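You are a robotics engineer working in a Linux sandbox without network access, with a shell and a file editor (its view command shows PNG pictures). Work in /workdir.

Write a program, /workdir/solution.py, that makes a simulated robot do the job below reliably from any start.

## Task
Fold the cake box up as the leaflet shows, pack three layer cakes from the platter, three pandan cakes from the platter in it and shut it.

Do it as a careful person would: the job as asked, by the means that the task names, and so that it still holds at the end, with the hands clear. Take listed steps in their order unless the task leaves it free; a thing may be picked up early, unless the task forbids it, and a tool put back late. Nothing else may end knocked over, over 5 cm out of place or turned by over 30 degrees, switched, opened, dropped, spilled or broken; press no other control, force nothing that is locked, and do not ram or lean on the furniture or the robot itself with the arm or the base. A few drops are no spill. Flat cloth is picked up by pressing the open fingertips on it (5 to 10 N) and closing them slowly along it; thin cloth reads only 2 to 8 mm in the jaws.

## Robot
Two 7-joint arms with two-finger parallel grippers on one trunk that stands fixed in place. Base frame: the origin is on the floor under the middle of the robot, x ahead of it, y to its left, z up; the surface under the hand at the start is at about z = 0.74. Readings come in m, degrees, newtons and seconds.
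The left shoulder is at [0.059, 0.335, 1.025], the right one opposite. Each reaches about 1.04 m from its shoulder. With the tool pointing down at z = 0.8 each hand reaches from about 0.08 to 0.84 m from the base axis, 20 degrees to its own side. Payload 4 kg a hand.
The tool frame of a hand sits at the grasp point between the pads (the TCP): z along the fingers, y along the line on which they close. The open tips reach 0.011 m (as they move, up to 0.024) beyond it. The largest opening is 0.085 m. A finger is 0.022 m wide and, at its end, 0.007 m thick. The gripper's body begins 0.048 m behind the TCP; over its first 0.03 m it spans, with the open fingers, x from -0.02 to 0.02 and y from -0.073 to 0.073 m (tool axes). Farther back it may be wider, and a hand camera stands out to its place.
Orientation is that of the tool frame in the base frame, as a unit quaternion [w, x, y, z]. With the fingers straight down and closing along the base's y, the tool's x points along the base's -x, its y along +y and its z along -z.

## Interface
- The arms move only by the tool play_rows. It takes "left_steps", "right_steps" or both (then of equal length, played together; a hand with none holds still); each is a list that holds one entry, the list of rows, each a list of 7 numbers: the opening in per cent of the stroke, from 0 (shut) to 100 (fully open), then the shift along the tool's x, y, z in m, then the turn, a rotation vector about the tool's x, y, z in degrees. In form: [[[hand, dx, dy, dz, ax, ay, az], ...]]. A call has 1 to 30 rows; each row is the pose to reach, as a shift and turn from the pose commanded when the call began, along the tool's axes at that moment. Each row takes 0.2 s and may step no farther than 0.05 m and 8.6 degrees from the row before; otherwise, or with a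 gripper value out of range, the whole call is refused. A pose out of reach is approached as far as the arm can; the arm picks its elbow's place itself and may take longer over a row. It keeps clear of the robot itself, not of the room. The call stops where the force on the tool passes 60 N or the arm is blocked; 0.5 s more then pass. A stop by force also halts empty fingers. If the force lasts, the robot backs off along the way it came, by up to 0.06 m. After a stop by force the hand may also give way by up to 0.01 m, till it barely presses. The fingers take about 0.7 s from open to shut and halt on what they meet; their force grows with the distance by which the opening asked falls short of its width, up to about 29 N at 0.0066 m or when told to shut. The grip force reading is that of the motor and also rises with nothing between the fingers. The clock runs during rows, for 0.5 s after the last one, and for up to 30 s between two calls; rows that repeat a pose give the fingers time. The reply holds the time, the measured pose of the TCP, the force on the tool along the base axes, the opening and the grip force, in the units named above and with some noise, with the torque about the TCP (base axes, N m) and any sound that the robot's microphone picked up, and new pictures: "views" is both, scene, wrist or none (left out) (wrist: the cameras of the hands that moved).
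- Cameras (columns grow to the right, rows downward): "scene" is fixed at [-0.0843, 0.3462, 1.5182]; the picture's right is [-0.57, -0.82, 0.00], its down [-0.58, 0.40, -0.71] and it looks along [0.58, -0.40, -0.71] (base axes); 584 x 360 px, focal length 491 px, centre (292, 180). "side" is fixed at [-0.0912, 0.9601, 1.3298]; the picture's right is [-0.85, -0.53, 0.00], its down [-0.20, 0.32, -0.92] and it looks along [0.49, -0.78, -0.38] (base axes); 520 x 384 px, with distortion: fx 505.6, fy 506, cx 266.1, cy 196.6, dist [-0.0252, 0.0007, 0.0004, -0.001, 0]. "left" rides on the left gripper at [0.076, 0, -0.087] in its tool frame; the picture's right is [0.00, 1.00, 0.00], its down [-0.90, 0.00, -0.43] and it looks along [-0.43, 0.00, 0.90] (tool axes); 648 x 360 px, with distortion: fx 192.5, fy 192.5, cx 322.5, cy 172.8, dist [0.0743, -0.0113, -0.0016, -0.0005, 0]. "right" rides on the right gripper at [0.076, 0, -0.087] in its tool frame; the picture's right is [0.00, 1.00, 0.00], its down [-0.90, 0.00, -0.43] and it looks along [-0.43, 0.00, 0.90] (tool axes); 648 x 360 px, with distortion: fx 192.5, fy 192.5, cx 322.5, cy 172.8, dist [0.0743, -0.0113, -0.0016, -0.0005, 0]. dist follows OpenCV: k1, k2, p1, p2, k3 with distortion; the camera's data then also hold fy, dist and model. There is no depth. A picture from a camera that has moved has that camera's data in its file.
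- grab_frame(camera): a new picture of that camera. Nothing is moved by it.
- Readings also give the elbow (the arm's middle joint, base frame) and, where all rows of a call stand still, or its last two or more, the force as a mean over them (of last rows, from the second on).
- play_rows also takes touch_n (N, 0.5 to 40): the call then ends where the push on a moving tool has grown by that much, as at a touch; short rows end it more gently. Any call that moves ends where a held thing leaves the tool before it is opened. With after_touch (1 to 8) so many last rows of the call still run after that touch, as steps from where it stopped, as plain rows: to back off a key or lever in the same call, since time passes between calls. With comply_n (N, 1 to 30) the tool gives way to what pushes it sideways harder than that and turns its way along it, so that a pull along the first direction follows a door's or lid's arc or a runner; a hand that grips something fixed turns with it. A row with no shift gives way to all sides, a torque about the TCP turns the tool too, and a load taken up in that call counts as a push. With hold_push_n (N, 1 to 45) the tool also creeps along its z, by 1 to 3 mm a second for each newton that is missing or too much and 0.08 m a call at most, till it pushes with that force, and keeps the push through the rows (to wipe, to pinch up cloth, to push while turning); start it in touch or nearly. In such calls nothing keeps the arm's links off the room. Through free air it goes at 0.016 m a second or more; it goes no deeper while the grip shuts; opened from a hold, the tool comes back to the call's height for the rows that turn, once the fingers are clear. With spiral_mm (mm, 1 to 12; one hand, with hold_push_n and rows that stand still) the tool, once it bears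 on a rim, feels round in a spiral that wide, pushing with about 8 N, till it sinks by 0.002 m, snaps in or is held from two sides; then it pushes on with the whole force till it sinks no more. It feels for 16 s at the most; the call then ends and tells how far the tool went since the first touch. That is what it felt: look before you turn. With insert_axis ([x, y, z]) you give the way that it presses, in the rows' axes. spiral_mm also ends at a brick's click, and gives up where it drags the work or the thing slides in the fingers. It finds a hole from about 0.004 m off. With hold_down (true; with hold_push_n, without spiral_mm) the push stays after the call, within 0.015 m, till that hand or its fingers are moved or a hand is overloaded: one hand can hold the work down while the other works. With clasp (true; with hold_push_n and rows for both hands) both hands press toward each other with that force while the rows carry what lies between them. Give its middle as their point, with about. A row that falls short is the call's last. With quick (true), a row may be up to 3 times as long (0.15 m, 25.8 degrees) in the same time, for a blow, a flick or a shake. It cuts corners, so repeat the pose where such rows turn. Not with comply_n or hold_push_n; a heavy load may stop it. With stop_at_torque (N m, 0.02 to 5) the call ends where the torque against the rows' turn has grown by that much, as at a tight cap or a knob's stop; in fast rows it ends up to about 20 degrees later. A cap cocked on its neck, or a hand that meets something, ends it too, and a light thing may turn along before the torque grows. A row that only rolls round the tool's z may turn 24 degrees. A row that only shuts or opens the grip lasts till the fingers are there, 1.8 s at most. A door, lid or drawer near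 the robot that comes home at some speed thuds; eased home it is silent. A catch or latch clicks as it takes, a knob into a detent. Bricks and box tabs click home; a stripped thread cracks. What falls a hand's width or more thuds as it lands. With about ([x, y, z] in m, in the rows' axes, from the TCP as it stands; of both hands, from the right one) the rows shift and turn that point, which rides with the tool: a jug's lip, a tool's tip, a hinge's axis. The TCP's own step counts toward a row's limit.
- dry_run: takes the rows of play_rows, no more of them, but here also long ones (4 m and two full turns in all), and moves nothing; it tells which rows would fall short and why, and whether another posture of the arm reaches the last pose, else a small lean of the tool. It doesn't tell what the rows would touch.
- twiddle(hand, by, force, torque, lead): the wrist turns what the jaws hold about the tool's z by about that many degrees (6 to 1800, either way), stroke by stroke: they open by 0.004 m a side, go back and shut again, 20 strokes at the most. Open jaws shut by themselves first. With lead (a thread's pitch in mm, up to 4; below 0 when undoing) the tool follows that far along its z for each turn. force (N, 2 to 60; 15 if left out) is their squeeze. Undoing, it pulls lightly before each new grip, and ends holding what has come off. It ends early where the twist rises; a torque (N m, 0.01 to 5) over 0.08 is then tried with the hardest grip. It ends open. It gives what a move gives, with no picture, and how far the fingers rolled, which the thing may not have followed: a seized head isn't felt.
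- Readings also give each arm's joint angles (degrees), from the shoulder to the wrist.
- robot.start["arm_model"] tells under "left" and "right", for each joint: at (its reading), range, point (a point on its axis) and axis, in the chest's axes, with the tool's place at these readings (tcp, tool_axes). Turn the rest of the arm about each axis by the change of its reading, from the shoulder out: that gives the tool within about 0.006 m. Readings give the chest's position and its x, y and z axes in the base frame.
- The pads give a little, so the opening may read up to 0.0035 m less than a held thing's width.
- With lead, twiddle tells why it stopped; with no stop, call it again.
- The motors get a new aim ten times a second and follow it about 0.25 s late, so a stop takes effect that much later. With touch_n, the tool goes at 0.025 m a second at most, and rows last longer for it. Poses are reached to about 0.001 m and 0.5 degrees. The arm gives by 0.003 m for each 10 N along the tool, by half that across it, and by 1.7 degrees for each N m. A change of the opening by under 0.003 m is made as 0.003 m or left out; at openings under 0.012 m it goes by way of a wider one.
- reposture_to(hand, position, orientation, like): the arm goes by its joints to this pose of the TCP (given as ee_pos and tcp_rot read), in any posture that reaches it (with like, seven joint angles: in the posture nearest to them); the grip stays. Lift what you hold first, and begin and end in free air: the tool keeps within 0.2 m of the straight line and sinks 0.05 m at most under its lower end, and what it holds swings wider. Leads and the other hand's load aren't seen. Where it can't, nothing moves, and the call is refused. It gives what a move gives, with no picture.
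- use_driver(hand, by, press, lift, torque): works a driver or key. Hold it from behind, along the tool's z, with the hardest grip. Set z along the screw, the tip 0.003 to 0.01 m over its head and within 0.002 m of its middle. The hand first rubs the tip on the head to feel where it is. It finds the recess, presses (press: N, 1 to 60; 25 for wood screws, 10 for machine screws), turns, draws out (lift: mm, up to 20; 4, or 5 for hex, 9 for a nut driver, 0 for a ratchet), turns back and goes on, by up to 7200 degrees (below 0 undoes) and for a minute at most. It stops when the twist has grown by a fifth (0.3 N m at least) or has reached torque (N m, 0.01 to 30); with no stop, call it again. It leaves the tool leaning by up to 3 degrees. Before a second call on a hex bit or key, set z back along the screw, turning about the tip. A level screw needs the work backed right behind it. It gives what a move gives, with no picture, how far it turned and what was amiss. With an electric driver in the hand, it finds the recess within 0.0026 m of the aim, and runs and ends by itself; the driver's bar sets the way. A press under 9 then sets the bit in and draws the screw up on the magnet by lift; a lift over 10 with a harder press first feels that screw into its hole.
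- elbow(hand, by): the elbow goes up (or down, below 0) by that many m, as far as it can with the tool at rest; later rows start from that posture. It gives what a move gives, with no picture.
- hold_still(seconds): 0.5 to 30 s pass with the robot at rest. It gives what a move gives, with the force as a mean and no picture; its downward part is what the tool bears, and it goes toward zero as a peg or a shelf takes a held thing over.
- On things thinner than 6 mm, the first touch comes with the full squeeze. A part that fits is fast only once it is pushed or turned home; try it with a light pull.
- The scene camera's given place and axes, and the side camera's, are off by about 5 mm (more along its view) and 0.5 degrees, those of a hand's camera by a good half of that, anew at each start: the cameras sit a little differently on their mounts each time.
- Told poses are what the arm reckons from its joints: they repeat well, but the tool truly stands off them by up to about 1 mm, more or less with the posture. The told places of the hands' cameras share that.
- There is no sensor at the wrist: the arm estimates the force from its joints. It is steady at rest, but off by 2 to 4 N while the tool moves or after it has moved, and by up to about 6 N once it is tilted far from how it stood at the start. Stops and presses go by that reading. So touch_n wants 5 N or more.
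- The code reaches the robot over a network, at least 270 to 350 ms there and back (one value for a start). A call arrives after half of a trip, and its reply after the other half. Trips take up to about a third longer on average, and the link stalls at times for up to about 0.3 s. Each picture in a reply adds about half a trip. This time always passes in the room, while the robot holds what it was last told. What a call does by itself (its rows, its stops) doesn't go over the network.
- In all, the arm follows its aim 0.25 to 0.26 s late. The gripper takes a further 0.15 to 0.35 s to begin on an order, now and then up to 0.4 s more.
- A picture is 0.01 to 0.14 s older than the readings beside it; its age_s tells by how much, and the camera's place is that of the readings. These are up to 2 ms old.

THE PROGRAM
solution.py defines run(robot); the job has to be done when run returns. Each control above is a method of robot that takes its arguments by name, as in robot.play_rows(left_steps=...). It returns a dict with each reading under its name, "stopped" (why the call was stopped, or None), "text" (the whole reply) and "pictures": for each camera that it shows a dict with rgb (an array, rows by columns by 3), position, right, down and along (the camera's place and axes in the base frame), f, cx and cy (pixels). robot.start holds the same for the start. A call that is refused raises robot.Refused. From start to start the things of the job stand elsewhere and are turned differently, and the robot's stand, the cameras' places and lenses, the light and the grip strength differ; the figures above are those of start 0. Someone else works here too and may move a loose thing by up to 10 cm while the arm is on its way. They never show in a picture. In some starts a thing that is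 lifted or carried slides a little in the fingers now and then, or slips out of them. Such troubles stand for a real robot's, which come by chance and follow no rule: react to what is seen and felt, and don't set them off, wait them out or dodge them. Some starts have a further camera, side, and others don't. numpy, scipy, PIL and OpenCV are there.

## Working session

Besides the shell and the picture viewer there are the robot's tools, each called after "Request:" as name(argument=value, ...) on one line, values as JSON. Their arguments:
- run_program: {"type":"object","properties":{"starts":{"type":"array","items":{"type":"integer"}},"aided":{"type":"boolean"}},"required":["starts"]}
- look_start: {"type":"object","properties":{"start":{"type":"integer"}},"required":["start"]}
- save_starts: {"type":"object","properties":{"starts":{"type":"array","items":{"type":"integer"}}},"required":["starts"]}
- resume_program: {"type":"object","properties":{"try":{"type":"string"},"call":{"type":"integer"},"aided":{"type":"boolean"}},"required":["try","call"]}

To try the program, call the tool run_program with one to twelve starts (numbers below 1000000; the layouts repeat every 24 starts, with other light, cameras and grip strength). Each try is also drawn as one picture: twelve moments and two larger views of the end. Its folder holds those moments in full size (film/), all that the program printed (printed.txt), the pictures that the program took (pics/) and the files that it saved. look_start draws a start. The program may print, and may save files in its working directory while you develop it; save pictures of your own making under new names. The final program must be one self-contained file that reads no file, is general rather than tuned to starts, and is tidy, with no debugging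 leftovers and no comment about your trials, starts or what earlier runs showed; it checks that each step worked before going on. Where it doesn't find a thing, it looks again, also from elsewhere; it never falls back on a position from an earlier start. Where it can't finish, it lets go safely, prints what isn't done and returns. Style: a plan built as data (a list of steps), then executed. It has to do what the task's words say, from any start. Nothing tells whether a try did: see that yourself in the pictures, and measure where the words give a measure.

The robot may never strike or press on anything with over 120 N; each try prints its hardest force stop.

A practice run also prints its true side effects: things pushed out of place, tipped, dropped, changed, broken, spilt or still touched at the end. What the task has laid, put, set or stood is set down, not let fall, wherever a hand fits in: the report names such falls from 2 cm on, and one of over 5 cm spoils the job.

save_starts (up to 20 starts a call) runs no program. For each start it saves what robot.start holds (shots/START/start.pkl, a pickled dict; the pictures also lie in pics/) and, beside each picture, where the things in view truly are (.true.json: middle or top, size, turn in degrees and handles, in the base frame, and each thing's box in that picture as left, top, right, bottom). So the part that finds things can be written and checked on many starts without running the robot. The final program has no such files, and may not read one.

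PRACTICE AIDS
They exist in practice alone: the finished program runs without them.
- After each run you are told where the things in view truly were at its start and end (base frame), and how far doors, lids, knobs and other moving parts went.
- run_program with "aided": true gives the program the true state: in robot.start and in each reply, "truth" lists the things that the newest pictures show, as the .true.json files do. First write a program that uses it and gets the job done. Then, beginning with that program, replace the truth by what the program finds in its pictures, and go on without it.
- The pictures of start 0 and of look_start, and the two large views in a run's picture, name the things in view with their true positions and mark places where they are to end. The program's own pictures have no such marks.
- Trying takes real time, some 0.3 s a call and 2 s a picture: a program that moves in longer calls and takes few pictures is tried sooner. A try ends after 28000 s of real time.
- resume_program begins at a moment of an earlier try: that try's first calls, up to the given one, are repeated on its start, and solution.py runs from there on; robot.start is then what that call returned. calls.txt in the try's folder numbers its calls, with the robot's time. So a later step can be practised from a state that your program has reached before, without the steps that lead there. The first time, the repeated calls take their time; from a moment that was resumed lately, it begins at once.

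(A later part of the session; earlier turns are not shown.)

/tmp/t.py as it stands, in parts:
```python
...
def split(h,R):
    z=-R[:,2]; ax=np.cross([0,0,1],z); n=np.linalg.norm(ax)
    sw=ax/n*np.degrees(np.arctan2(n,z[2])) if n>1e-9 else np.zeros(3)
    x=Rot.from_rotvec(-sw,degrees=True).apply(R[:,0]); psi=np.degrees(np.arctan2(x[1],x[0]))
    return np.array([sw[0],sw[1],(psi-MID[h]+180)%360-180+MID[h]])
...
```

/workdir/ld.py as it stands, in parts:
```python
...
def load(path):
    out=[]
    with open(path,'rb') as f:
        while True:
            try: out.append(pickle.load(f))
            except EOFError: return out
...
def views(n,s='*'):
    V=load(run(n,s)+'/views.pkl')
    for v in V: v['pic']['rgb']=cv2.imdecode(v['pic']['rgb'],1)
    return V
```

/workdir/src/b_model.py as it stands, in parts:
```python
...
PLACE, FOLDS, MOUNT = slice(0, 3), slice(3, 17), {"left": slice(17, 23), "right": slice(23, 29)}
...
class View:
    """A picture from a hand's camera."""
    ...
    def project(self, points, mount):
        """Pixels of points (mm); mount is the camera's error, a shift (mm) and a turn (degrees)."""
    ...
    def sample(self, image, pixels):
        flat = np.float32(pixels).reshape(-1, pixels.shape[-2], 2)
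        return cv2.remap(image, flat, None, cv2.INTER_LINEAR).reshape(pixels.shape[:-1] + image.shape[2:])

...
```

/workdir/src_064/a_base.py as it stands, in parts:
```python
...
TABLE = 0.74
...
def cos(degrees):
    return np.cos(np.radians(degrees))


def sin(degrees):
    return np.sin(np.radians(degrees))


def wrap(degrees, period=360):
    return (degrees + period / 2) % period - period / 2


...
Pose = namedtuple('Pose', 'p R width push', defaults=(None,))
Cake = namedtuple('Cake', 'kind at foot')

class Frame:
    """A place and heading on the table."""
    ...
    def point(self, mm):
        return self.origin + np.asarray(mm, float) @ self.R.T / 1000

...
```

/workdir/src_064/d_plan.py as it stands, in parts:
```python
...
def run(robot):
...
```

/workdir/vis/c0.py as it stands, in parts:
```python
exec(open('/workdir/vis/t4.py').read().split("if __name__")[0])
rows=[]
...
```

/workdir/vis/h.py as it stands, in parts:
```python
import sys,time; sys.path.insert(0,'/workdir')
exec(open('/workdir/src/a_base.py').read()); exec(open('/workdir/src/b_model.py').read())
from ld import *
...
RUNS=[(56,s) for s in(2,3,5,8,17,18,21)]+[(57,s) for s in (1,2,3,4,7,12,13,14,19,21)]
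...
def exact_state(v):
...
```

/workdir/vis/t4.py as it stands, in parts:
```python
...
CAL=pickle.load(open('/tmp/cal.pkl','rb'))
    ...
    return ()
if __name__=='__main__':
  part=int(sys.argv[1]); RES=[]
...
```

View /tmp/m.png

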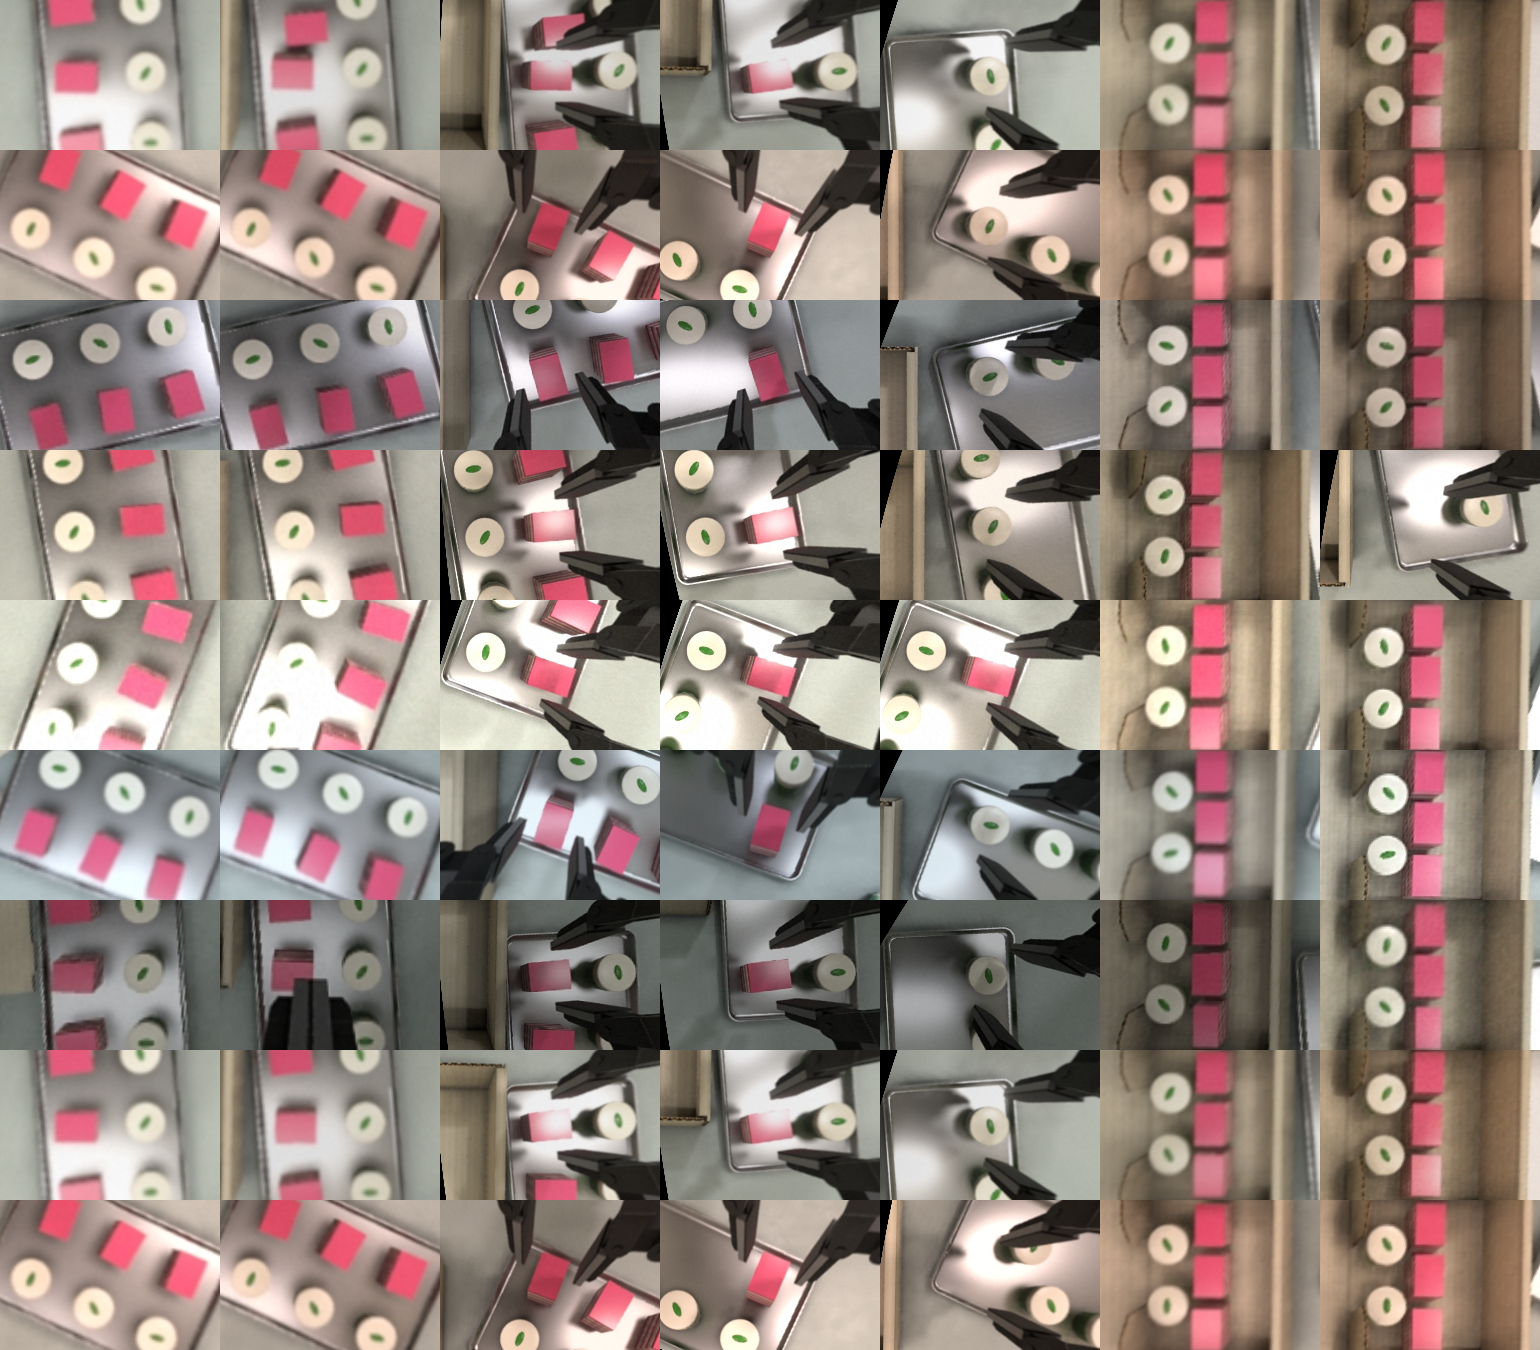

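```bash
cd /workdir; grep -h "left the tool" runs/05[5-7]*/log.txt runs/06*/log.txt | awk '{print $2}' | sort | uniq -c; cat > src/b_cakes.py <<'E'


# ---------------------------------------------------------------- the cakes as the cameras see them

CAKE_SIZE = {'layer': (42, 30, 22), 'pandan': (40, 40, 21)}
PLATTER_FLOOR = 4


def grid(*axes):
    return np.stack(np.meshgrid(*axes, indexing='ij'), -1).reshape(-1, len(axes))


def ring(radius, count):
    angles = np.arange(count) * 360 / count
    return radius * np.stack([cos(angles), sin(angles)], 1)


class CakeFinder:
    """Finds cakes that stand foot mm above the table; a place is an x, y (mm) and a yaw."""

    def __init__(self, view, mount, foot=PLATTER_FLOOR):
        self.view, self.mount, self.foot = view, mount, foot
        red, green, blue = np.log(cv2.GaussianBlur(view.rgb, (0, 0), 0.8)).transpose(2, 0, 1)
        self.colours = np.dstack([red - green, red, green - blue, view.open]).astype('f4')

    def colour(self, xy, height):
        """Redness, brightness, yellowness and whether the view is open, at a height above the cakes' feet."""
        z = np.broadcast_to(TABLE * 1000 + self.foot + height, xy.shape[:-1])
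        pixels = self.view.project(np.float32(np.concatenate([xy, z[..., None]], -1)), self.mount)
        return np.moveaxis(self.view.sample(self.colours, pixels), -1, 0)

    def layer(self, places):
        """How well a red block with a bright top fits each of the places."""
        length, width, height = CAKE_SIZE['layer']
        sides = [(s * length / 2 + 1j * y, s) for s in (1, -1) for y in (-10, -3, 3, 10)] \
            + [(x + 1j * s * width / 2, 1j * s) for s in (1, -1) for x in (-16, -8, 0, 8, 16)]
        rim, out = (np.outer(np.exp(1j * np.radians(places[:, 2])), a)[..., None].view(float) for a in np.array(sides).T)
        rim = rim + places[:, None, :2]
        side = ((self.view.eye[:2] - rim) * out).sum(-1) / (self.view.eye[2] - TABLE * 1000 - self.foot) * height
        inner, outer = (self.colour(rim + k * out, np.where(side > 0, 0, height)) for k in (-2, 2))
        top, beside = (self.colour(rim + k * out, height) for k in (-2, 2))
        outline = np.tanh((inner[0] - outer[0]) / 0.4) * inner[3] * outer[3]
        return (outline + np.clip(side / 8, 0, 0.5) * np.tanh((top[1] - beside[1]) / 0.4) * top[3] * beside[3]).mean(1)

    def pandan(self, places):
        """How well a green leaf on a plain, bright disc fits each of the places."""
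        height = CAKE_SIZE['pandan'][2]
        leaf = self.colour(places[:, None, :2] + np.vstack([ring(1.5, 6), ring(4, 8), ring(6.5, 8)]), height)
        disc = self.colour(places[:, None, :2] + ring(14.5, 16), height)
        green = np.percentile(disc[0], 15, axis=1) - leaf[0].mean(1)
        plain = np.clip(2 * (np.percentile(disc[1], 15, axis=1) - leaf[1].mean(1)), 0, 1)
        return 4 * green * plain

    def find(self, kind, middle, reach):
        """The cakes of a kind within reach (mm) of middle (x, y), each with the score of its fit."""
        score, steps = getattr(self, kind), np.arange(-reach, reach + 1, 3.0)
        xy = middle + grid(steps, steps).reshape(len(steps), -1, 2)
        redness, _, _, seen = self.colour(xy, CAKE_SIZE[kind][2])
        redness = (redness - np.median(self.colours[..., 0])) * (seen > 0.9)
        xy = xy[cv2.blur(redness, (9, 9)) > 0.25 if kind == 'layer' else redness < -0.15]
        yaws = np.arange(0, 180, 12) if kind == 'layer' else [0]
        places = np.c_[np.repeat(xy, len(yaws), 0), np.tile(yaws, len(xy))]
        scores = np.concatenate([score(places[k:k + 5000]) for k in range(0, len(places), 5000)] + [[]])
        near, found = np.arange(-3, 3.1, 0.75), []
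        while len(scores) and scores.max() > LEAST_CAKE_SCORE and len(found) < 8:
            best = places[scores.argmax()] + grid(near, near, near * 2.5 if kind == 'layer' else [0])
            fine = score(best)
            place = np.average(best, 0, np.exp((fine - fine.max()) / 0.01))
            found.append((fine.max(), Cake(kind, Frame(*place[:2] / 1000, place[2]))))
            scores[np.hypot(*(places[:, :2] - place[:2]).T) < 29] = 0
        return found


LEAST_CAKE_SCORE = 0.15
E
sed -i "s/^Cake = namedtuple('Cake', 'kind at foot')/Cake = namedtuple('Cake', 'kind at')/" src/a_base.py
sed -i "s#exec(open('/workdir/src/b_model.py').read())#exec(open('/workdir/src/b_model.py').read()); exec(open('/workdir/src/b_cakes.py').read())#" vis/h.py
cat > vis/c1.py <<'E'
exec(open('/workdir/vis/t4.py').read().split("if __name__")[0])
part=int(sys.argv[1]); O=[]
for r,s in RUNS[part::2]:
    V=views(r,s); S=CAL[r,s]; t0=time.time(); n=0
    for i,v in enumerate(V):
        if not(i<6 or v['cam']=='left' and v['who']!='glance' and ('pack' in v['step'] or 'lift' in v['step'])): continue
        F=CakeFinder(View(v['cam'],v['pic']),S[MOUNT[v['cam']]]); n+=1
        for kind in('layer','pandan'):
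            T=[t for t in v['truth'] if t['name']==kind+' cake']; found=F.find(kind,np.array([500,50]),330); used=set()
            for sc,c in found:
                d=[np.array(c.at.origin[:2]-t['centre'][:2])*1000 for t in T]; k=int(np.argmin([np.hypot(*x) for x in d])) if T else -1
                ok=k>=0 and np.hypot(*d[k])<20; used.add(k if ok else -1)
                tgt=ok and v['who']=='cakes' and np.hypot(*(np.array(T[k]['centre'][:2])-v['aim']['left'][0][:2]))<0.01
                O.append((r,s,i,v['cam'],v['who'],kind,sc,ok,tgt,*(d[k] if ok else c.at.origin[:2]*1000),wrap(c.at.yaw-T[k]['yaw'],180) if ok and kind=='layer' else 0))
            for k,t in enumerate(T):
                if k not in used:
                    col=F.colour(np.array([[t['centre'][:2]]])*1000+ring(15,8),22)
                    O.append((r,s,i,v['cam'],v['who'],kind,-1,False,col[3].mean()>.95,t['centre'][0]*1000,t['centre'][1]*1000,0))
    print(r,s,(time.time()-t0)/n)
pickle.dump(O,open(f'/tmp/ck{part}.pkl','wb'))
E
cat > vis/c1b.py <<'E'
import pickle,numpy as np
np.set_printoptions(precision=2,suppress=True,linewidth=200)
O=pickle.load(open('/tmp/ck0.pkl','rb'))+pickle.load(open('/tmp/ck1.pkl','rb'))
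for kind in('layer','pandan'):
    K=[o for o in O if o[5]==kind]
    for name,f in(('target',lambda o:o[8]),('hover other',lambda o:o[4]=='cakes' and not o[8]),('park',lambda o:o[4]=='grab' and o[2]>5),('survey L',lambda o:o[2]<6 and o[3]=='left'),('survey R',lambda o:o[2]<6 and o[3]=='right')):
        A=np.array([(o[6],*o[9:]) for o in K if o[7] and f(o)]); print(kind,name,len(A),'score',np.percentile(A[:,0],[0,2,10,50]),'dist',np.percentile(np.hypot(A[:,1],A[:,2]),[50,90,98,100]),'yaw',np.percentile(abs(A[:,3]),[50,90,98,100]))
    F=sorted([o for o in K if not o[7] and o[6]>0],key=lambda o:-o[6]); print(' false',len(F),[(o[:5],round(o[6],2),int(o[9]),int(o[10])) for o in F[:12]])
    M=[o for o in K if o[6]<0 and o[8] and o[3]=='left']; print(' missed',len(M),[(o[:3],o[4],int(o[9]),int(o[10])) for o in M[:20]])
    print(' worst targets',[(o[:3],round(o[6],2),np.round(o[9:],1).tolist()) for o in sorted([o for o in K if o[7] and o[8]],key=lambda o:-np.hypot(o[9],o[10]))[:6]])
E
export OMP_NUM_THREADS=1 OPENBLAS_NUM_THREADS=1; (python3 vis/c1.py 0 &  python3 vis/c1.py 1; wait) | tail -2; python3 vis/c1b.py
```

```text
      4 fold_ear:447
     28 fold_ear:464
     40 fold_ear:489
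      3 fold_edge:416
     12 fold_edge:433
     20 fold_edge:458
      8 grasp:627
      2 lock_front:521
      1 pack_cake:601
      2 pack_cake:612
      2 pack_cake:613
      3 pack_cake:655
      1 pack_cake:657
      1 roll_front:476
      7 roll_front:493
     10 roll_front:518
      3 set_down:651
      1 shut_lid:635
      2 shut_lid:653
      5 tuck_lid:723
      1 tuck_lid:724
57 14 0.06711618523848684
57 21 0.05277603550961143
layer target 49 score [0.24 0.3  0.53 0.75] dist [ 2.34  3.32  6.85 14.29] yaw [0.64 1.66 2.73 6.6 ]
layer hover other 58 score [0.21 0.22 0.46 0.89] dist [ 2.56  4.14 17.58 19.12] yaw [ 0.61  2.91 40.26 46.52]
layer park 340 score [0.18 0.33 0.42 0.61] dist [ 2.04  3.62  5.63 19.63] yaw [ 1.43  3.15  5.9  23.36]
layer survey L 127 score [0.32 0.38 0.52 0.69] dist [2.21 3.62 4.85 5.98] yaw [0.95 2.63 4.41 5.8 ]
layer survey R 76 score [0.37 0.44 0.53 0.67] dist [2.23 3.99 4.68 6.26] yaw [1.13 3.65 6.44 7.95]
 false 104 [((56, 5, 1, 'right', 'grab'), np.float64(0.46), 419, 266), ((57, 7, 5, 'right', 'grab'), np.float64(0.33), 493, 40), ((56, 2, 5, 'right', 'grab'), np.float64(0.32), 398, 76), ((57, 2, 5, 'right', 'grab'), np.float64(0.32), 398, 75), ((57, 4, 5, 'right', 'grab'), np.float64(0.32), 413, 114), ((57, 4, 5, 'right', 'grab'), np.float64(0.31), 473, 141), ((56, 17, 96, 'left', 'cakes'), np.float64(0.3), 523, 28), ((57, 21, 100, 'left', 'cakes'), np.float64(0.3), 611, -64), ((57, 4, 100, 'left', 'cakes'), np.float64(0.3), 449, 148), ((57, 7, 111, 'left', 'cakes'), np.float64(0.29), 623, 82), ((57, 14, 1, 'right', 'grab'), np.float64(0.28), 481, 18), ((57, 14, 4, 'left', 'grab'), np.float64(0.28), 418, 41)]
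 missed 11 [((56, 2, 2), 'grab', 461, 109), ((56, 2, 2), 'grab', 530, 115), ((56, 17, 2), 'grab', 466, 77), ((57, 2, 2), 'grab', 461, 109), ((57, 2, 2), 'grab', 530, 115), ((56, 3, 2), 'grab', 370, 205), ((56, 3, 2), 'grab', 399, 269), ((56, 8, 4), 'grab', 334, 210), ((57, 3, 2), 'grab', 370, 205), ((57, 3, 2), 'grab', 399, 269), ((57, 7, 105), 'grab', 546, 89)]
 worst targets [((57, 2, 96), np.float64(0.24), [1.7, -14.2, 1.7]), ((56, 2, 96), np.float64(0.31), [1.2, -6.4, 2.6]), ((56, 3, 100), np.float64(0.75), [2.8, -2.9, -0.6]), ((57, 4, 101), np.float64(0.65), [0.7, 3.4, 0.9]), ((56, 18, 96), np.float64(0.69), [-0.3, 3.3, -0.2]), ((57, 3, 100), np.float64(0.73), [2.2, -2.5, -0.7])]
pandan target 50 score [0.53 0.53 0.56 0.78] dist [2.11 3.09 3.9  5.47] yaw [0. 0. 0. 0.]
pandan hover other 136 score [0.34 0.37 0.59 1.01] dist [1.84 3.3  4.84 6.97] yaw [0. 0. 0. 0.]
pandan park 209 score [0.18 0.22 0.29 0.5 ] dist [ 1.91  2.83  3.62 13.02] yaw [0. 0. 0. 0.]
pandan survey L 55 score [0.18 0.18 0.21 0.41] dist [2.45 3.21 4.1  4.7 ] yaw [0. 0. 0. 0.]
pandan survey R 39 score [0.22 0.27 0.32 0.44] dist [2.3  3.56 3.96 4.19] yaw [0. 0. 0. 0.]
 false 1152 [((57, 12, 100, 'left', 'cakes'), np.float32(1.72), 677, 244), ((56, 2, 112, 'left', 'cakes'), np.float32(1.54), 581, 295), ((57, 2, 116, 'left', 'cakes'), np.float32(1.54), 581, 295), ((57, 1, 114, 'left', 'grab'), np.float32(1.53), 663, 302), ((57, 1, 98, 'left', 'grab'), np.float32(1.53), 664, 302), ((57, 14, 1, 'right', 'grab'), np.float32(1.53), 671, 302), ((57, 4, 105, 'left', 'cakes'), np.float32(1.52), 629, 349), ((57, 4, 4, 'left', 'grab'), np.float32(1.52), 631, 342), ((57, 1, 106, 'left', 'grab'), np.float32(1.51), 663, 302), ((57, 1, 2, 'left', 'grab'), np.float32(1.5), 787, 265), ((57, 1, 94, 'left', 'grab'), np.float32(1.5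), 665, 302), ((57, 1, 102, 'left', 'grab'), np.float32(1.5), 664, 302)]
 missed 208 [((56, 2, 0), 'grab', 525, 184), ((56, 2, 0), 'grab', 455, 179), ((56, 2, 0), 'grab', 385, 174), ((56, 2, 2), 'grab', 455, 179), ((56, 2, 2), 'grab', 385, 174), ((56, 2, 4), 'grab', 525, 184), ((56, 2, 4), 'grab', 455, 179), ((56, 2, 4), 'grab', 385, 174), ((56, 2, 90), 'grab', 525, 184), ((56, 2, 90), 'grab', 455, 179), ((56, 2, 90), 'grab', 385, 174), ((56, 2, 94), 'grab', 525, 184), ((56, 2, 94), 'grab', 455, 179), ((56, 2, 94), 'grab', 385, 174), ((56, 2, 96), 'cakes', 385, 174), ((56, 2, 98), 'grab', 525, 184), ((56, 2, 98), 'grab', 455, 179), ((56, 2, 98), 'grab', 385, 174), ((56, 2, 102), 'grab', 525, 184), ((56, 2, 102), 'grab', 455, 179)]
 worst targets [((56, 8, 113), np.float32(0.75), [2.9, 4.6, 0.0]), ((57, 4, 109), np.float32(0.76), [2.8, 2.7, 0.0]), ((56, 8, 104), np.float32(0.85), [2.8, 2.3, 0.0]), ((57, 4, 113), np.float32(0.75), [2.3, 2.6, 0.0]), ((57, 1, 108), np.float32(1.07), [2.5, -1.9, 0.0]), ((57, 13, 112), np.float32(0.88), [2.3, -2.1, 0.0])]
```

```bash
cd /workdir; cat > vis/c2.py <<'E'
exec(open('/workdir/vis/t4.py').read().split("if __name__")[0])
O=pickle.load(open('/tmp/ck0.pkl','rb'))+pickle.load(open('/tmp/ck1.pkl','rb'))
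np.set_printoptions(precision=2)
D={'layer':[],'pandan':[]}
for r,s in RUNS:
    V=load(run(r,s)+'/views.pkl'); E=[]
    for o in O:
        if o[:2]==(r,s) and o[7] and o[6]>.4 and o[3]=='left':
            v=V[o[2]]; D[o[5]].append((o[9],o[10],o[8],*v['pic']['along'][:2])); E.append((o[9],o[10],o[8]))
    E=np.array(E); print(r,s,E[E[:,2]==0,:2].mean(0),E[E[:,2]==0,:2].std(0),'target',E[E[:,2]>0,:2].mean(0),E[E[:,2]>0,:2].std(0),'box',(CAL[r,s]-exact_state(V[1]))[:2])
for k,A in D.items():
    A=np.array(A); u=A[:,3:5]/np.linalg.norm(A[:,3:5],axis=1,keepdims=True); e=np.c_[(A[:,:2]*u).sum(1),A[:,0]*u[:,1]-A[:,1]*u[:,0]]
    print(k,A[:,:2].mean(0),'along/across target',e[A[:,2]>0].mean(0),e[A[:,2]>0].std(0),'other',e[A[:,2]==0].mean(0))
E
python3 vis/c2.py 2>&1 | grep -v -i "warn\|ret\b\|arrmean"; grep -h -B2 -A3 "left the tool" runs/057*/log.txt | grep -B2 -A3 "^[0-9]* pack.*left the tool" | cut -c1-250 | head -40
```

```text
  E=np.array(E); print(r,s,E[E[:,2]==0,:2].mean(0),E[E[:,2]==0,:2].std(0),'target',E[E[:,2]>0,:2].mean(0),E[E[:,2]>0,:2].std(0),'box',(CAL[r,s]-exact_state(V[1]))[:2])
56 2 [0.57 0.21] [0.82 0.86] target [1.34 0.41] [0.91 0.3 ] box [-0.38  0.03]
56 3 [ 1.23 -1.61] [3.33 1.11] target [ 1.87 -1.57] [0.54 0.78] box [-0.36  0.51]
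56 5 [ 1.82 -1.49] [0.9  0.77] target [ 1.72 -1.03] [0.74 0.57] box [1.27 0.02]
56 8 [ 0.79 -0.09] [1.15 2.44] target [1.77 1.49] [1.01 1.99] box [-0.21 -1.29]
56 17 [ 1.16 -0.17] [1.26 1.47] target [1.33 0.32] [0.38 0.8 ] box [ 0.26 -0.27]
56 18 [0.76 0.99] [0.98 1.63] target [1.1  0.52] [1.21 1.3 ] box [-1.29  1.45]
56 21 [-0.45 -0.71] [1.22 0.77] target [nan nan] [nan nan] box [-0.28 -1.1 ]
57 1 [ 0.05 -2.18] [1.36 0.84] target [ 1.1  -1.45] [0.83 0.48] box [0.22 0.36]
57 2 [0.33 0.18] [1.02 0.82] target [1.31 0.22] [0.82 0.51] box [-0.3   0.12]
57 3 [ 1.97 -1.65] [1.5  0.93] target [ 1.79 -1.6 ] [0.68 0.72] box [-0.48  0.58]
57 4 [ 0.53 -1.02] [1.02 2.14] target [1.1 2.7] [1.29 0.54] box [-0.18 -1.72]
57 7 [ 1.5  -0.99] [1.67 0.64] target [ 1.31 -1.95] [0.34 0.55] box [1.18 0.37]
57 12 [ 0.09 -0.79] [1.8  1.04] target [-0.6  -0.93] [1.   0.28] box [0.68 0.9 ]
57 13 [ 0.46 -1.33] [0.78 0.76] target [ 1.86 -1.47] [0.32 1.69] box [-0.47 -0.04]
57 14 [ 0.1  -0.02] [1.13 1.39] target [0.49 0.91] [0.32 0.53] box [-0.65  0.51]
57 19 [0.16 1.23] [0.89 1.46] target [ 0.94 -1.2 ] [0.75 0.83] box [-1.43  1.16]
57 21 [ 0.41 -0.08] [1.71 1.27] target [-0.06  1.83] [1.1  0.57] box [-0.29 -1.01]
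layer [ 1.02 -0.63] along/across target [-0.42  0.35] [2.01 1.03] other [1.   0.65]
pandan [ 0.43 -0.51] along/across target [0.2  1.47] [1.46 0.89] other [0.21 0.6 ]
442 pack_cake:647  (0 0 1 0 t0)  cake[ -0.   0. -22.] t0 w54.4 g0.0 
443 grasp:627  (0 0 1 0 t0)  cake[ -0.   0. -22.] t0 w35.2 g15.3 
444 pack_cake:655  (0 0 1 0 t0)  cake[  0.  -0. -33.] t0 w37.1 g0.1 stopped in row 1 (left hand): the held thing left the tool; the commanded pose is now the measured one
445 pack_cake:655  (0 0 1 0 t0)  cake[ -1.   0. -83.] t0 w37.1 g0.1 
446 cake_held:832  (0 0 1 0 t0)  
447 pack_cake:661  (0 0 1 0 t0)  cake[ -0.  -0. -82.] t0 w37.1 g0.0 
--
421 pack_cake:647  (0 0 1 0 t0)  cake[  1.  -0. -22.] t0 w53.4 g0.1 
422 grasp:627  (0 0 1 0 t0) l2,-0,4 cake[ -0.  -0. -23.] t0 w37.1 g9.2 
423 pack_cake:655  (0 0 1 0 t0)  cake[ -0.  -0. -23.] t0 w37.1 g1.5 stopped in row 2 (left hand): the held thing left the tool; the commanded pose is now the measured one
424 pack_cake:655  (0 0 1 0 t0)  cake[ -0.  -1. -23.] t1 w37.1 g2.0 
425 pack_cake:657  (0 0 1 0 t0)  cake[  0.  -1. -23.] t0 w37.1 g2.6 
427 set_down:651  (0 0 1 0 t0)  cake[ -0.  -1. -22.] t0 w36.7 g1.6 
--
406 pack_cake:647  (0 0 1 0 t0)  cake[ -0.   0. -21.] t0 w54.5 g0.0 
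407 grasp:627  (0 0 1 0 t0)  cake[ -0.   0. -22.] t0 w33.1 g19.7 
408 pack_cake:655  (0 0 1 0 t0)  cake[  0.  -1. -21.] t0 w36.8 g0.1 stopped in row 1 (left hand): the held thing left the tool; the commanded pose is now the measured one
409 pack_cake:655  (0 0 1 0 t0)  cake[ -0.   0. -22.] t0 w36.8 g0.6 
410 pack_cake:657  (0 0 1 0 t0)  cake[  0.   0. -21.] t0 w36.8 g1.2 
412 set_down:651  (0 0 1 0 t0)  cake[  0.   0. -21.] t0 w36.8 g0.8 
--
442 grasp:627  (0 0 1 0 t0)  cake[  0.   0. -22.] t0 w36.0 g3.8 
443 pack_cake:655  (0 0 1 0 t0)  cake[  1.   0. -23.] t0 w37.2 g0.8 
444 pack_cake:657  (0 0 1 0 t0)  cake[  0.   0. -22.] t0 w36.0 g3.3 stopped in row 2 (left hand): the held thing left the tool; the commanded pose is now the measured one
445 pack_cake:657  (0 0 1 0 t0)  cake[  0.   1. -22.] t0 w36.0 g3.5 
447 set_down:651  (0 0 1 0 t0)  cake[ -0.   0. -22.] t0 w36.0 g3.6 
448 set_down:652  (0 0 1 0 t0)  cake[  1.   0. -22.] t0 w45.6 g0.1 
```

```bash
cd /workdir; cat > vis/c3.py <<'E'
exec(open('/workdir/vis/t4.py').read().split("if __name__")[0])
ims=[]
for a in sys.argv[1:]:
    r,s,i,*c=map(int,a.split(',')); v=views(r,s)[i]; S=CAL[r,s]; w=View(v['cam'],v['pic']); F=CakeFinder(w,S[MOUNT[w.hand]])
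    c=np.array(c) if c else v['aim']['left'][0][:2]*1000
    gy,gx=np.meshgrid(c[1]+np.arange(-60,60,1/3),c[0]+np.arange(-50,50,1/3)); im=w.sample(v['pic']['rgb'],w.project(np.float32(np.dstack([gx,gy,765.5+0*gx])),S[MOUNT[w.hand]]))[...,::-1].copy()
    for kind in CAKE_SIZE:
        for sc,k in F.find(kind,c,50):
            P=k.at.point(np.array([(-1,-1,0),(1,-1,0),(1,1,0),(-1,1,0)])*CAKE_SIZE[kind]/2)[:,:2]*1000; P=((P-c+(50,60))*3)[:,::-1].astype('i4')
            cv2.polylines(im,[P],True,(255,0,0),1); cv2.putText(im,'%.2f'%sc,tuple(int(x) for x in P.mean(0)+(-20,-20)),0,.5,(0,0,0))
    for t in v['truth']:
        if t['name'].endswith(' cake'): cv2.circle(im,tuple(int(x) for x in((np.array(t['centre'][:2])*1000-c+(50,60))*3)[::-1]),3,(0,255,255),-1)
    ims.append(im)
while len(ims)%4: ims.append(ims[0]*0)
cv2.imwrite('/tmp/m.png',np.vstack([np.hstack(ims[k:k+4]) for k in range(0,len(ims),4)]))
E
python3 vis/c3.py 57,2,96 56,2,96 56,17,96 57,21,100 57,4,100 57,7,111 56,5,1,419,266 57,7,5,493,40 57,14,4,418,41 57,7,105,546,89 56,8,4,334,210 56,2,2,461,109
```

```text
(no output)
```

View /tmp/m.png

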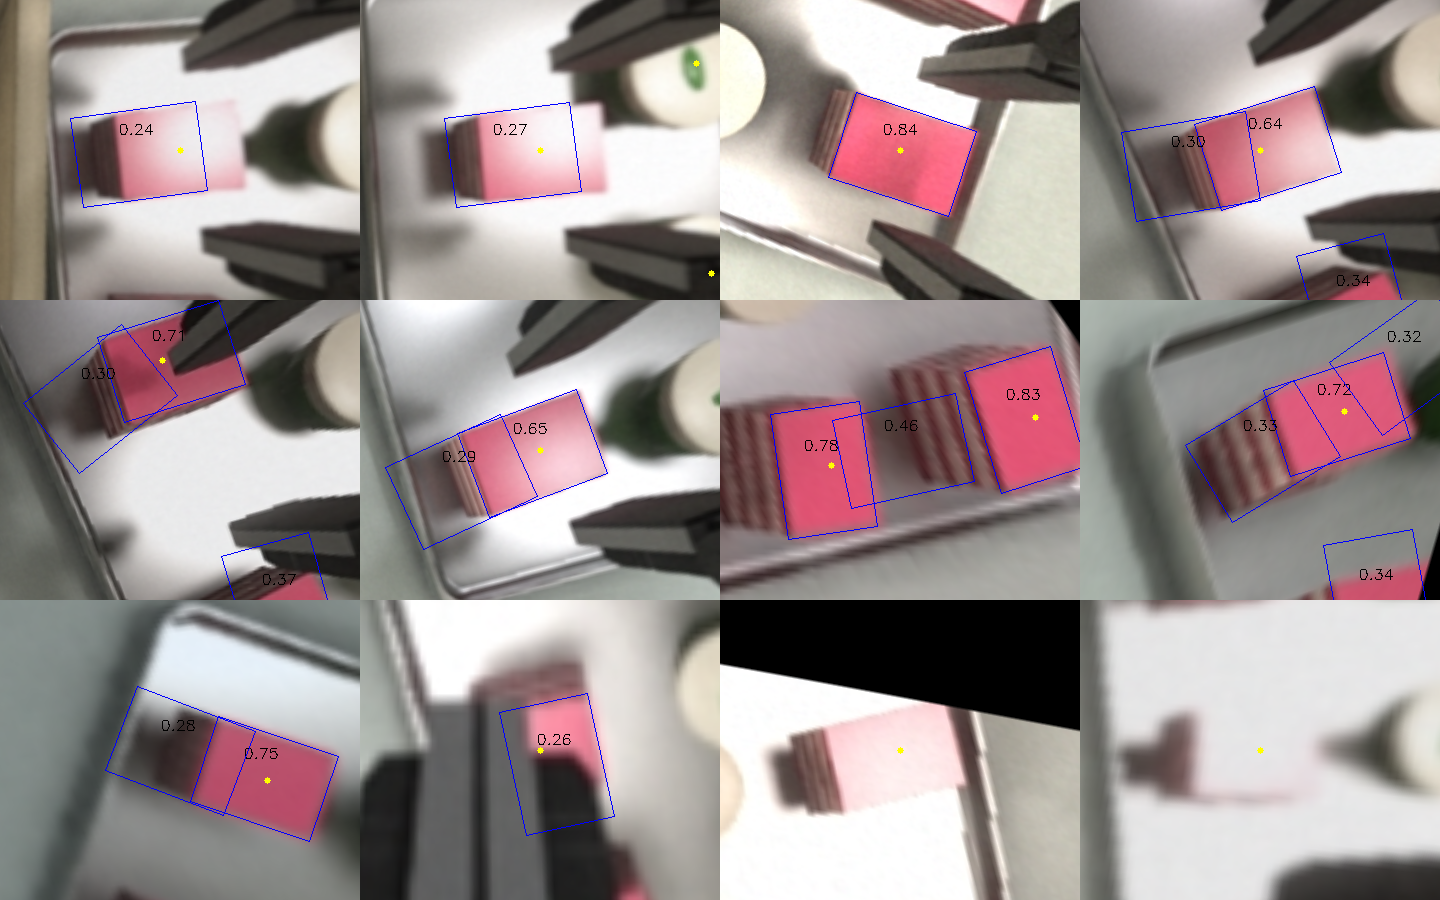

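```bash
cd /workdir; python3 - <<'E'
s=open('src/b_cakes.py').read()
s=s.replace("""        outline = np.tanh((inner[0] - outer[0]) / 0.4) * inner[3] * outer[3]
        return (outline + np.clip(side / 8, 0, 0.5) * np.tanh((top[1] - beside[1]) / 0.4) * top[3] * beside[3]).mean(1)
""","""        outline = np.tanh((inner[0] - outer[0]) / 0.3) * inner[3] * outer[3]
        brink = np.clip(side / 8, 0, 0.5) * np.tanh((top[1] - beside[1]) / 0.4) * top[3] * beside[3]
        dark = np.clip((top[1].max(1, keepdims=True) - top[1] - 0.3) / 0.3, 0, 1) * top[3]
        return (outline + brink - dark).mean(1)
""")
s=s.replace("""        green = np.percentile(disc[0], 15, axis=1) - leaf[0].mean(1)
        plain = np.clip(2 * (np.percentile(disc[1], 15, axis=1) - leaf[1].mean(1)), 0, 1)
        return 4 * green * plain
""","""        (least_red, least_light), (most_red, most_light) = np.percentile(disc[:2], (12, 88), axis=2)
        plain = np.clip(2 - (most_light - least_light) / 0.25, 0, 1) * np.clip(2 - (most_red - least_red) / 0.08, 0, 1)
        bright = np.clip(2 + (least_light - self.usual[1]) / 0.2, 0, 1) * np.clip(2 + (least_red - self.usual[0]) / 0.1, 0, 1)
        return 5 * (disc[0].mean(1) - leaf[0].mean(1)) * plain * bright
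""")
s=s.replace("green - blue, view.open]).astype('f4')","green - blue, view.open]).astype('f4')\n        self.usual = np.median(self.colours[view.open > 0], axis=0)")
s=s.replace("np.median(self.colours[..., 0])","self.usual[0]").replace("cv2.blur(redness, (9, 9)) > 0.25 if kind == 'layer' else redness < -0.15","cv2.blur(redness, (11, 11)) > 0.13 if kind == 'layer' else redness < -0.08").replace("len(found) < 8","len(found) < 18")
open('src/b_cakes.py','w').write(s)
E
sed -i 's/round(o\[6\],2)/float("%.2f"%o[6])/g' vis/c1b.py
export OMP_NUM_THREADS=1 OPENBLAS_NUM_THREADS=1; (python3 vis/c1.py 0 &  python3 vis/c1.py 1; wait) | tail -2; python3 vis/c1b.py
```

```text
57 13 0.08078333309718541
57 19 0.08343407982274105
layer target 49 score [0.33 0.53 0.6  0.82] dist [2.26 3.2  4.26 8.47] yaw [ 0.68  1.32  5.21 86.68]
layer hover other 58 score [0.2  0.25 0.41 0.97] dist [ 2.61  3.96 16.43 16.86] yaw [ 0.62  2.31 53.93 66.39]
layer park 339 score [0.22 0.34 0.46 0.7 ] dist [ 1.65  2.9   3.94 15.57] yaw [ 1.14  2.69  5.02 90.  ]
layer survey L 126 score [0.37 0.47 0.63 0.81] dist [2.11 3.42 4.74 5.95] yaw [0.73 2.38 3.92 5.63]
layer survey R 78 score [0.29 0.43 0.58 0.78] dist [2.24 4.11 6.4  7.77] yaw [ 0.92  3.6   6.37 15.04]
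 false 67 [((57, 1, 5, 'right', 'grab'), 0.54, 532, 8), ((57, 13, 1, 'right', 'grab'), 0.44, 445, 281), ((57, 13, 1, 'right', 'grab'), 0.41, 512, 272), ((56, 8, 5, 'right', 'grab'), 0.4, 321, 232), ((56, 8, 1, 'right', 'grab'), 0.39, 403, 248), ((57, 13, 1, 'right', 'grab'), 0.36, 370, 294), ((56, 8, 1, 'right', 'grab'), 0.36, 330, 236), ((57, 1, 5, 'right', 'grab'), 0.34, 457, 5), ((57, 13, 5, 'right', 'grab'), 0.33, 372, 297), ((56, 8, 1, 'right', 'grab'), 0.33, 472, 260), ((56, 5, 1, 'right', 'grab'), 0.32, 400, 336), ((57, 3, 1, 'right', 'grab'), 0.32, 438, 359)]
 missed 13 [((56, 2, 2), 'grab', 461, 109), ((56, 2, 2), 'grab', 530, 115), ((56, 17, 2), 'grab', 466, 77), ((57, 2, 2), 'grab', 461, 109), ((57, 2, 2), 'grab', 530, 115), ((57, 21, 94), 'grab', 540, -70), ((56, 3, 2), 'grab', 370, 205), ((56, 3, 2), 'grab', 399, 269), ((56, 8, 4), 'grab', 334, 210), ((57, 3, 2), 'grab', 370, 205), ((57, 3, 2), 'grab', 399, 269), ((57, 7, 101), 'grab', 546, 89), ((57, 7, 105), 'grab', 546, 89)]
 worst targets [((57, 2, 96), 0.33, [-4.9, -6.9, -86.7]), ((57, 4, 101), 0.72, [0.7, 4.0, 1.0]), ((56, 3, 100), 0.82, [2.7, -2.8, -0.5]), ((57, 4, 96), 0.81, [-0.5, 3.6, -0.3]), ((56, 18, 96), 0.79, [-0.3, 3.3, -0.1]), ((56, 18, 100), 0.89, [3.1, -0.5, -1.0])]
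pandan target 50 score [0.85 0.87 0.89 1.06] dist [2.12 3.14 3.85 5.09] yaw [0. 0. 0. 0.]
pandan hover other 138 score [0.34 0.72 0.91 1.3 ] dist [1.89 3.5  5.06 7.33] yaw [0. 0. 0. 0.]
pandan park 334 score [0.31 0.35 0.48 0.7 ] dist [1.63 2.87 3.58 3.94] yaw [0. 0. 0. 0.]
pandan survey L 131 score [0.19 0.26 0.34 0.57] dist [2.21 3.99 5.14 8.94] yaw [0. 0. 0. 0.]
pandan survey R 71 score [0.37 0.4  0.51 0.68] dist [1.95 3.06 4.96 5.36] yaw [0. 0. 0. 0.]
 false 128 [((57, 7, 111, 'left', 'cakes'), 1.13, 811, 212), ((56, 8, 100, 'left', 'cakes'), 1.09, 661, 319), ((57, 19, 112, 'left', 'cakes'), 1.05, 652, 317), ((57, 4, 4, 'left', 'grab'), 1.05, 750, 307), ((56, 18, 116, 'left', 'cakes'), 0.98, 648, 269), ((57, 4, 117, 'left', 'cakes'), 0.97, 704, 323), ((57, 2, 112, 'left', 'cakes'), 0.91, 652, 263), ((56, 17, 104, 'left', 'cakes'), 0.9, 496, -9), ((56, 2, 108, 'left', 'cakes'), 0.9, 653, 264), ((56, 18, 116, 'left', 'cakes'), 0.88, 681, 287), ((56, 3, 119, 'left', 'cakes'), 0.86, 686, 362), ((57, 13, 4, 'left', 'grab'), 0.85, 743, 362)]
 missed 12 [((56, 3, 120), 'grab', 411, 159), ((56, 3, 122), 'cakes', 417, 174), ((56, 3, 123), 'cakes', 417, 174), ((56, 3, 124), 'grab', 417, 174), ((56, 3, 126), 'cakes', 417, 174), ((56, 3, 127), 'grab', 417, 174), ((56, 3, 129), 'cakes', 417, 174), ((56, 3, 130), 'grab', 416, 174), ((56, 8, 2), 'grab', 484, 165), ((56, 18, 104), 'cakes', 372, 75), ((57, 7, 0), 'grab', 594, 175), ((57, 7, 111), 'cakes', 460, 136)]
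 worst targets [((56, 8, 113), 1.07, [2.7, 4.3, 0.0]), ((57, 4, 109), 1.04, [2.7, 2.8, 0.0]), ((57, 4, 113), 1.05, [2.4, 2.9, 0.0]), ((56, 8, 104), 1.09, [2.8, 2.4, 0.0]), ((57, 13, 112), 1.14, [2.1, -2.5, 0.0]), ((57, 13, 116), 1.13, [2.2, -2.2, 0.0])]
```

```bash
cd /workdir; python3 vis/c3.py 57,2,96 56,8,100,661,319 57,19,112,652,317 57,4,4,750,307 56,17,104,496,-9 57,7,111,811,212 56,3,122,417,174 56,3,124,417,174 57,21,94,540,-70 57,7,0,594,175 57,13,1,445,281 56,8,113; python3 - <<'E'
import pickle,numpy as np
O=pickle.load(open('/tmp/ck0.pkl','rb'))+pickle.load(open('/tmp/ck1.pkl','rb'))
print([(o[:3],o[5][0],float('%.2f'%o[6]),int(o[9]),int(o[10])) for o in O if not o[7] and o[6]>0 and o[3]=='left' and not (o[9]>560 and o[10]>200)])
E
```

```text
[((56, 2, 92), 'p', 0.18, 560, 146), ((56, 5, 0), 'l', 0.22, 385, 300), ((56, 5, 4), 'l', 0.23, 466, 186), ((56, 5, 4), 'p', 0.21, 276, -138), ((56, 5, 100), 'l', 0.24, 433, 326), ((56, 5, 100), 'l', 0.2, 453, 246), ((56, 5, 104), 'l', 0.25, 434, 321), ((56, 5, 104), 'l', 0.21, 455, 249), ((56, 17, 4), 'l', 0.28, 542, 77), ((56, 17, 4), 'l', 0.29, 478, 101), ((56, 17, 96), 'l', 0.28, 539, 80), ((56, 17, 96), 'l', 0.24, 388, 128), ((56, 17, 100), 'l', 0.25, 485, 104), ((56, 17, 100), 'p', 0.33, 489, -6), ((56, 17, 102), 'l', 0.18, 406, -156), ((56, 17, 104), 'l', 0.25, 429, 123), ((56, 17, 104), 'p', 0.9, 496, -9), ((56, 17, 107), 'l', 0.24, 434, 122), ((56, 17, 107), 'p', 0.72, 498, -10), ((56, 17, 111), 'p', 0.21, 547, -52), ((56, 17, 119), 'l', 0.22, 465, -142), ((56, 21, 0), 'p', 0.2, 448, -139), ((56, 21, 0), 'p', 0.16, 632, -72), ((57, 2, 100), 'l', 0.22, 532, 144), ((57, 2, 112), 'p', 0.26, 557, 168), ((57, 4, 100), 'l', 0.26, 521, 235), ((57, 4, 109), 'p', 0.3, 399, 251), ((57, 12, 0), 'p', 0.2, 614, -116), ((57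, 12, 0), 'p', 0.19, 436, -56), ((57, 12, 96), 'l', 0.23, 672, -4), ((57, 12, 100), 'l', 0.26, 666, 67), ((57, 12, 100), 'l', 0.21, 665, 143), ((57, 14, 0), 'p', 0.16, 353, -141), ((57, 14, 92), 'l', 0.2, 572, 47), ((57, 14, 108), 'p', 0.26, 559, 124), ((57, 14, 108), 'p', 0.28, 601, 63), ((57, 21, 0), 'p', 0.19, 448, -140), ((57, 21, 100), 'p', 0.66, 790, 182), ((57, 21, 104), 'p', 0.74, 802, 187), ((57, 21, 112), 'p', 0.23, 603, 63), ((56, 3, 0), 'p', 0.21, 392, 305), ((56, 3, 2), 'p', 0.17, 464, 181), ((56, 3, 4), 'p', 0.23, 340, 172), ((56, 3, 96), 'l', 0.17, 411, 349), ((56, 3, 96), 'p', 0.23, 447, 270), ((56, 3, 104), 'l', 0.25, 406, 342), ((56, 3, 114), 'p', 0.22, 458, 194), ((56, 3, 114), 'p', 0.19, 446, 167), ((56, 3, 120), 'p', 0.62, 505, 164), ((56, 8, 0), 'l', 0.23, 476, 205), ((56, 8, 2), 'l', 0.3, 330, 242), ((56, 8, 4), 'l', 0.25, 403, 246), ((56, 8, 4), 'l', 0.18, 474, 258), ((56, 8, 90), 'l', 0.18, 475, 204), ((56, 8, 92), 'l', 0.23, 467, 264), ((56, 8, 92), 'l', 0.19, 322, 242), ((56, 8, 94), 'l', 0.19, 476, 204), ((56, 8, 96), 'l', 0.2, 486, 259), ((56, 8, 98), 'l', 0.19, 475, 204), ((56, 8, 104), 'p', 0.24, 518, 147), ((56, 18, 0), 'p', 0.16, 439, -1), ((56, 18, 0), 'p', 0.18, 517, -210), ((56, 18, 96), 'l', 0.18, 513, 187), ((56, 18, 100), 'l', 0.17, 490, -58), ((57, 1, 0), 'p', 0.19, 377, -103), ((57, 1, 0), 'p', 0.19, 328, -160), ((57, 1, 0), 'p', 0.19, 329, -127), ((57, 1, 0), 'p', 0.19, 328, -195), ((57, 1, 0), 'p', 0.17, 561, -91), ((57, 1, 90), 'p', 0.18, 544, -69), ((57, 1, 94), 'p', 0.15, 569, -60), ((57, 1, 104), 'p', 0.31, 496, 74), ((57, 1, 108), 'p', 0.65, 742, 198), ((57, 1, 108), 'p', 0.29, 629, 40), ((57, 3, 0), 'p', 0.19, 392, 305), ((57, 3, 2), 'p', 0.18, 464, 180), ((57, 3, 4), 'p', 0.16, 340, 173), ((57, 3, 96), 'p', 0.23, 448, 270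), ((57, 3, 98), 'p', 0.28, 458, 194), ((57, 3, 98), 'p', 0.28, 438, 140), ((57, 3, 102), 'p', 0.31, 457, 193), ((57, 3, 104), 'l', 0.25, 406, 341), ((57, 7, 2), 'l', 0.23, 467, 51), ((57, 7, 115), 'p', 0.2, 493, 172), ((57, 13, 4), 'l', 0.2, 516, 272), ((57, 13, 100), 'l', 0.18, 516, 276), ((57, 13, 104), 'l', 0.2, 378, 298), ((57, 13, 112), 'p', 0.24, 526, 151), ((57, 19, 92), 'l', 0.21, 267, 209), ((57, 19, 100), 'l', 0.27, 361, 313), ((57, 19, 104), 'l', 0.24, 463, -1)]
```

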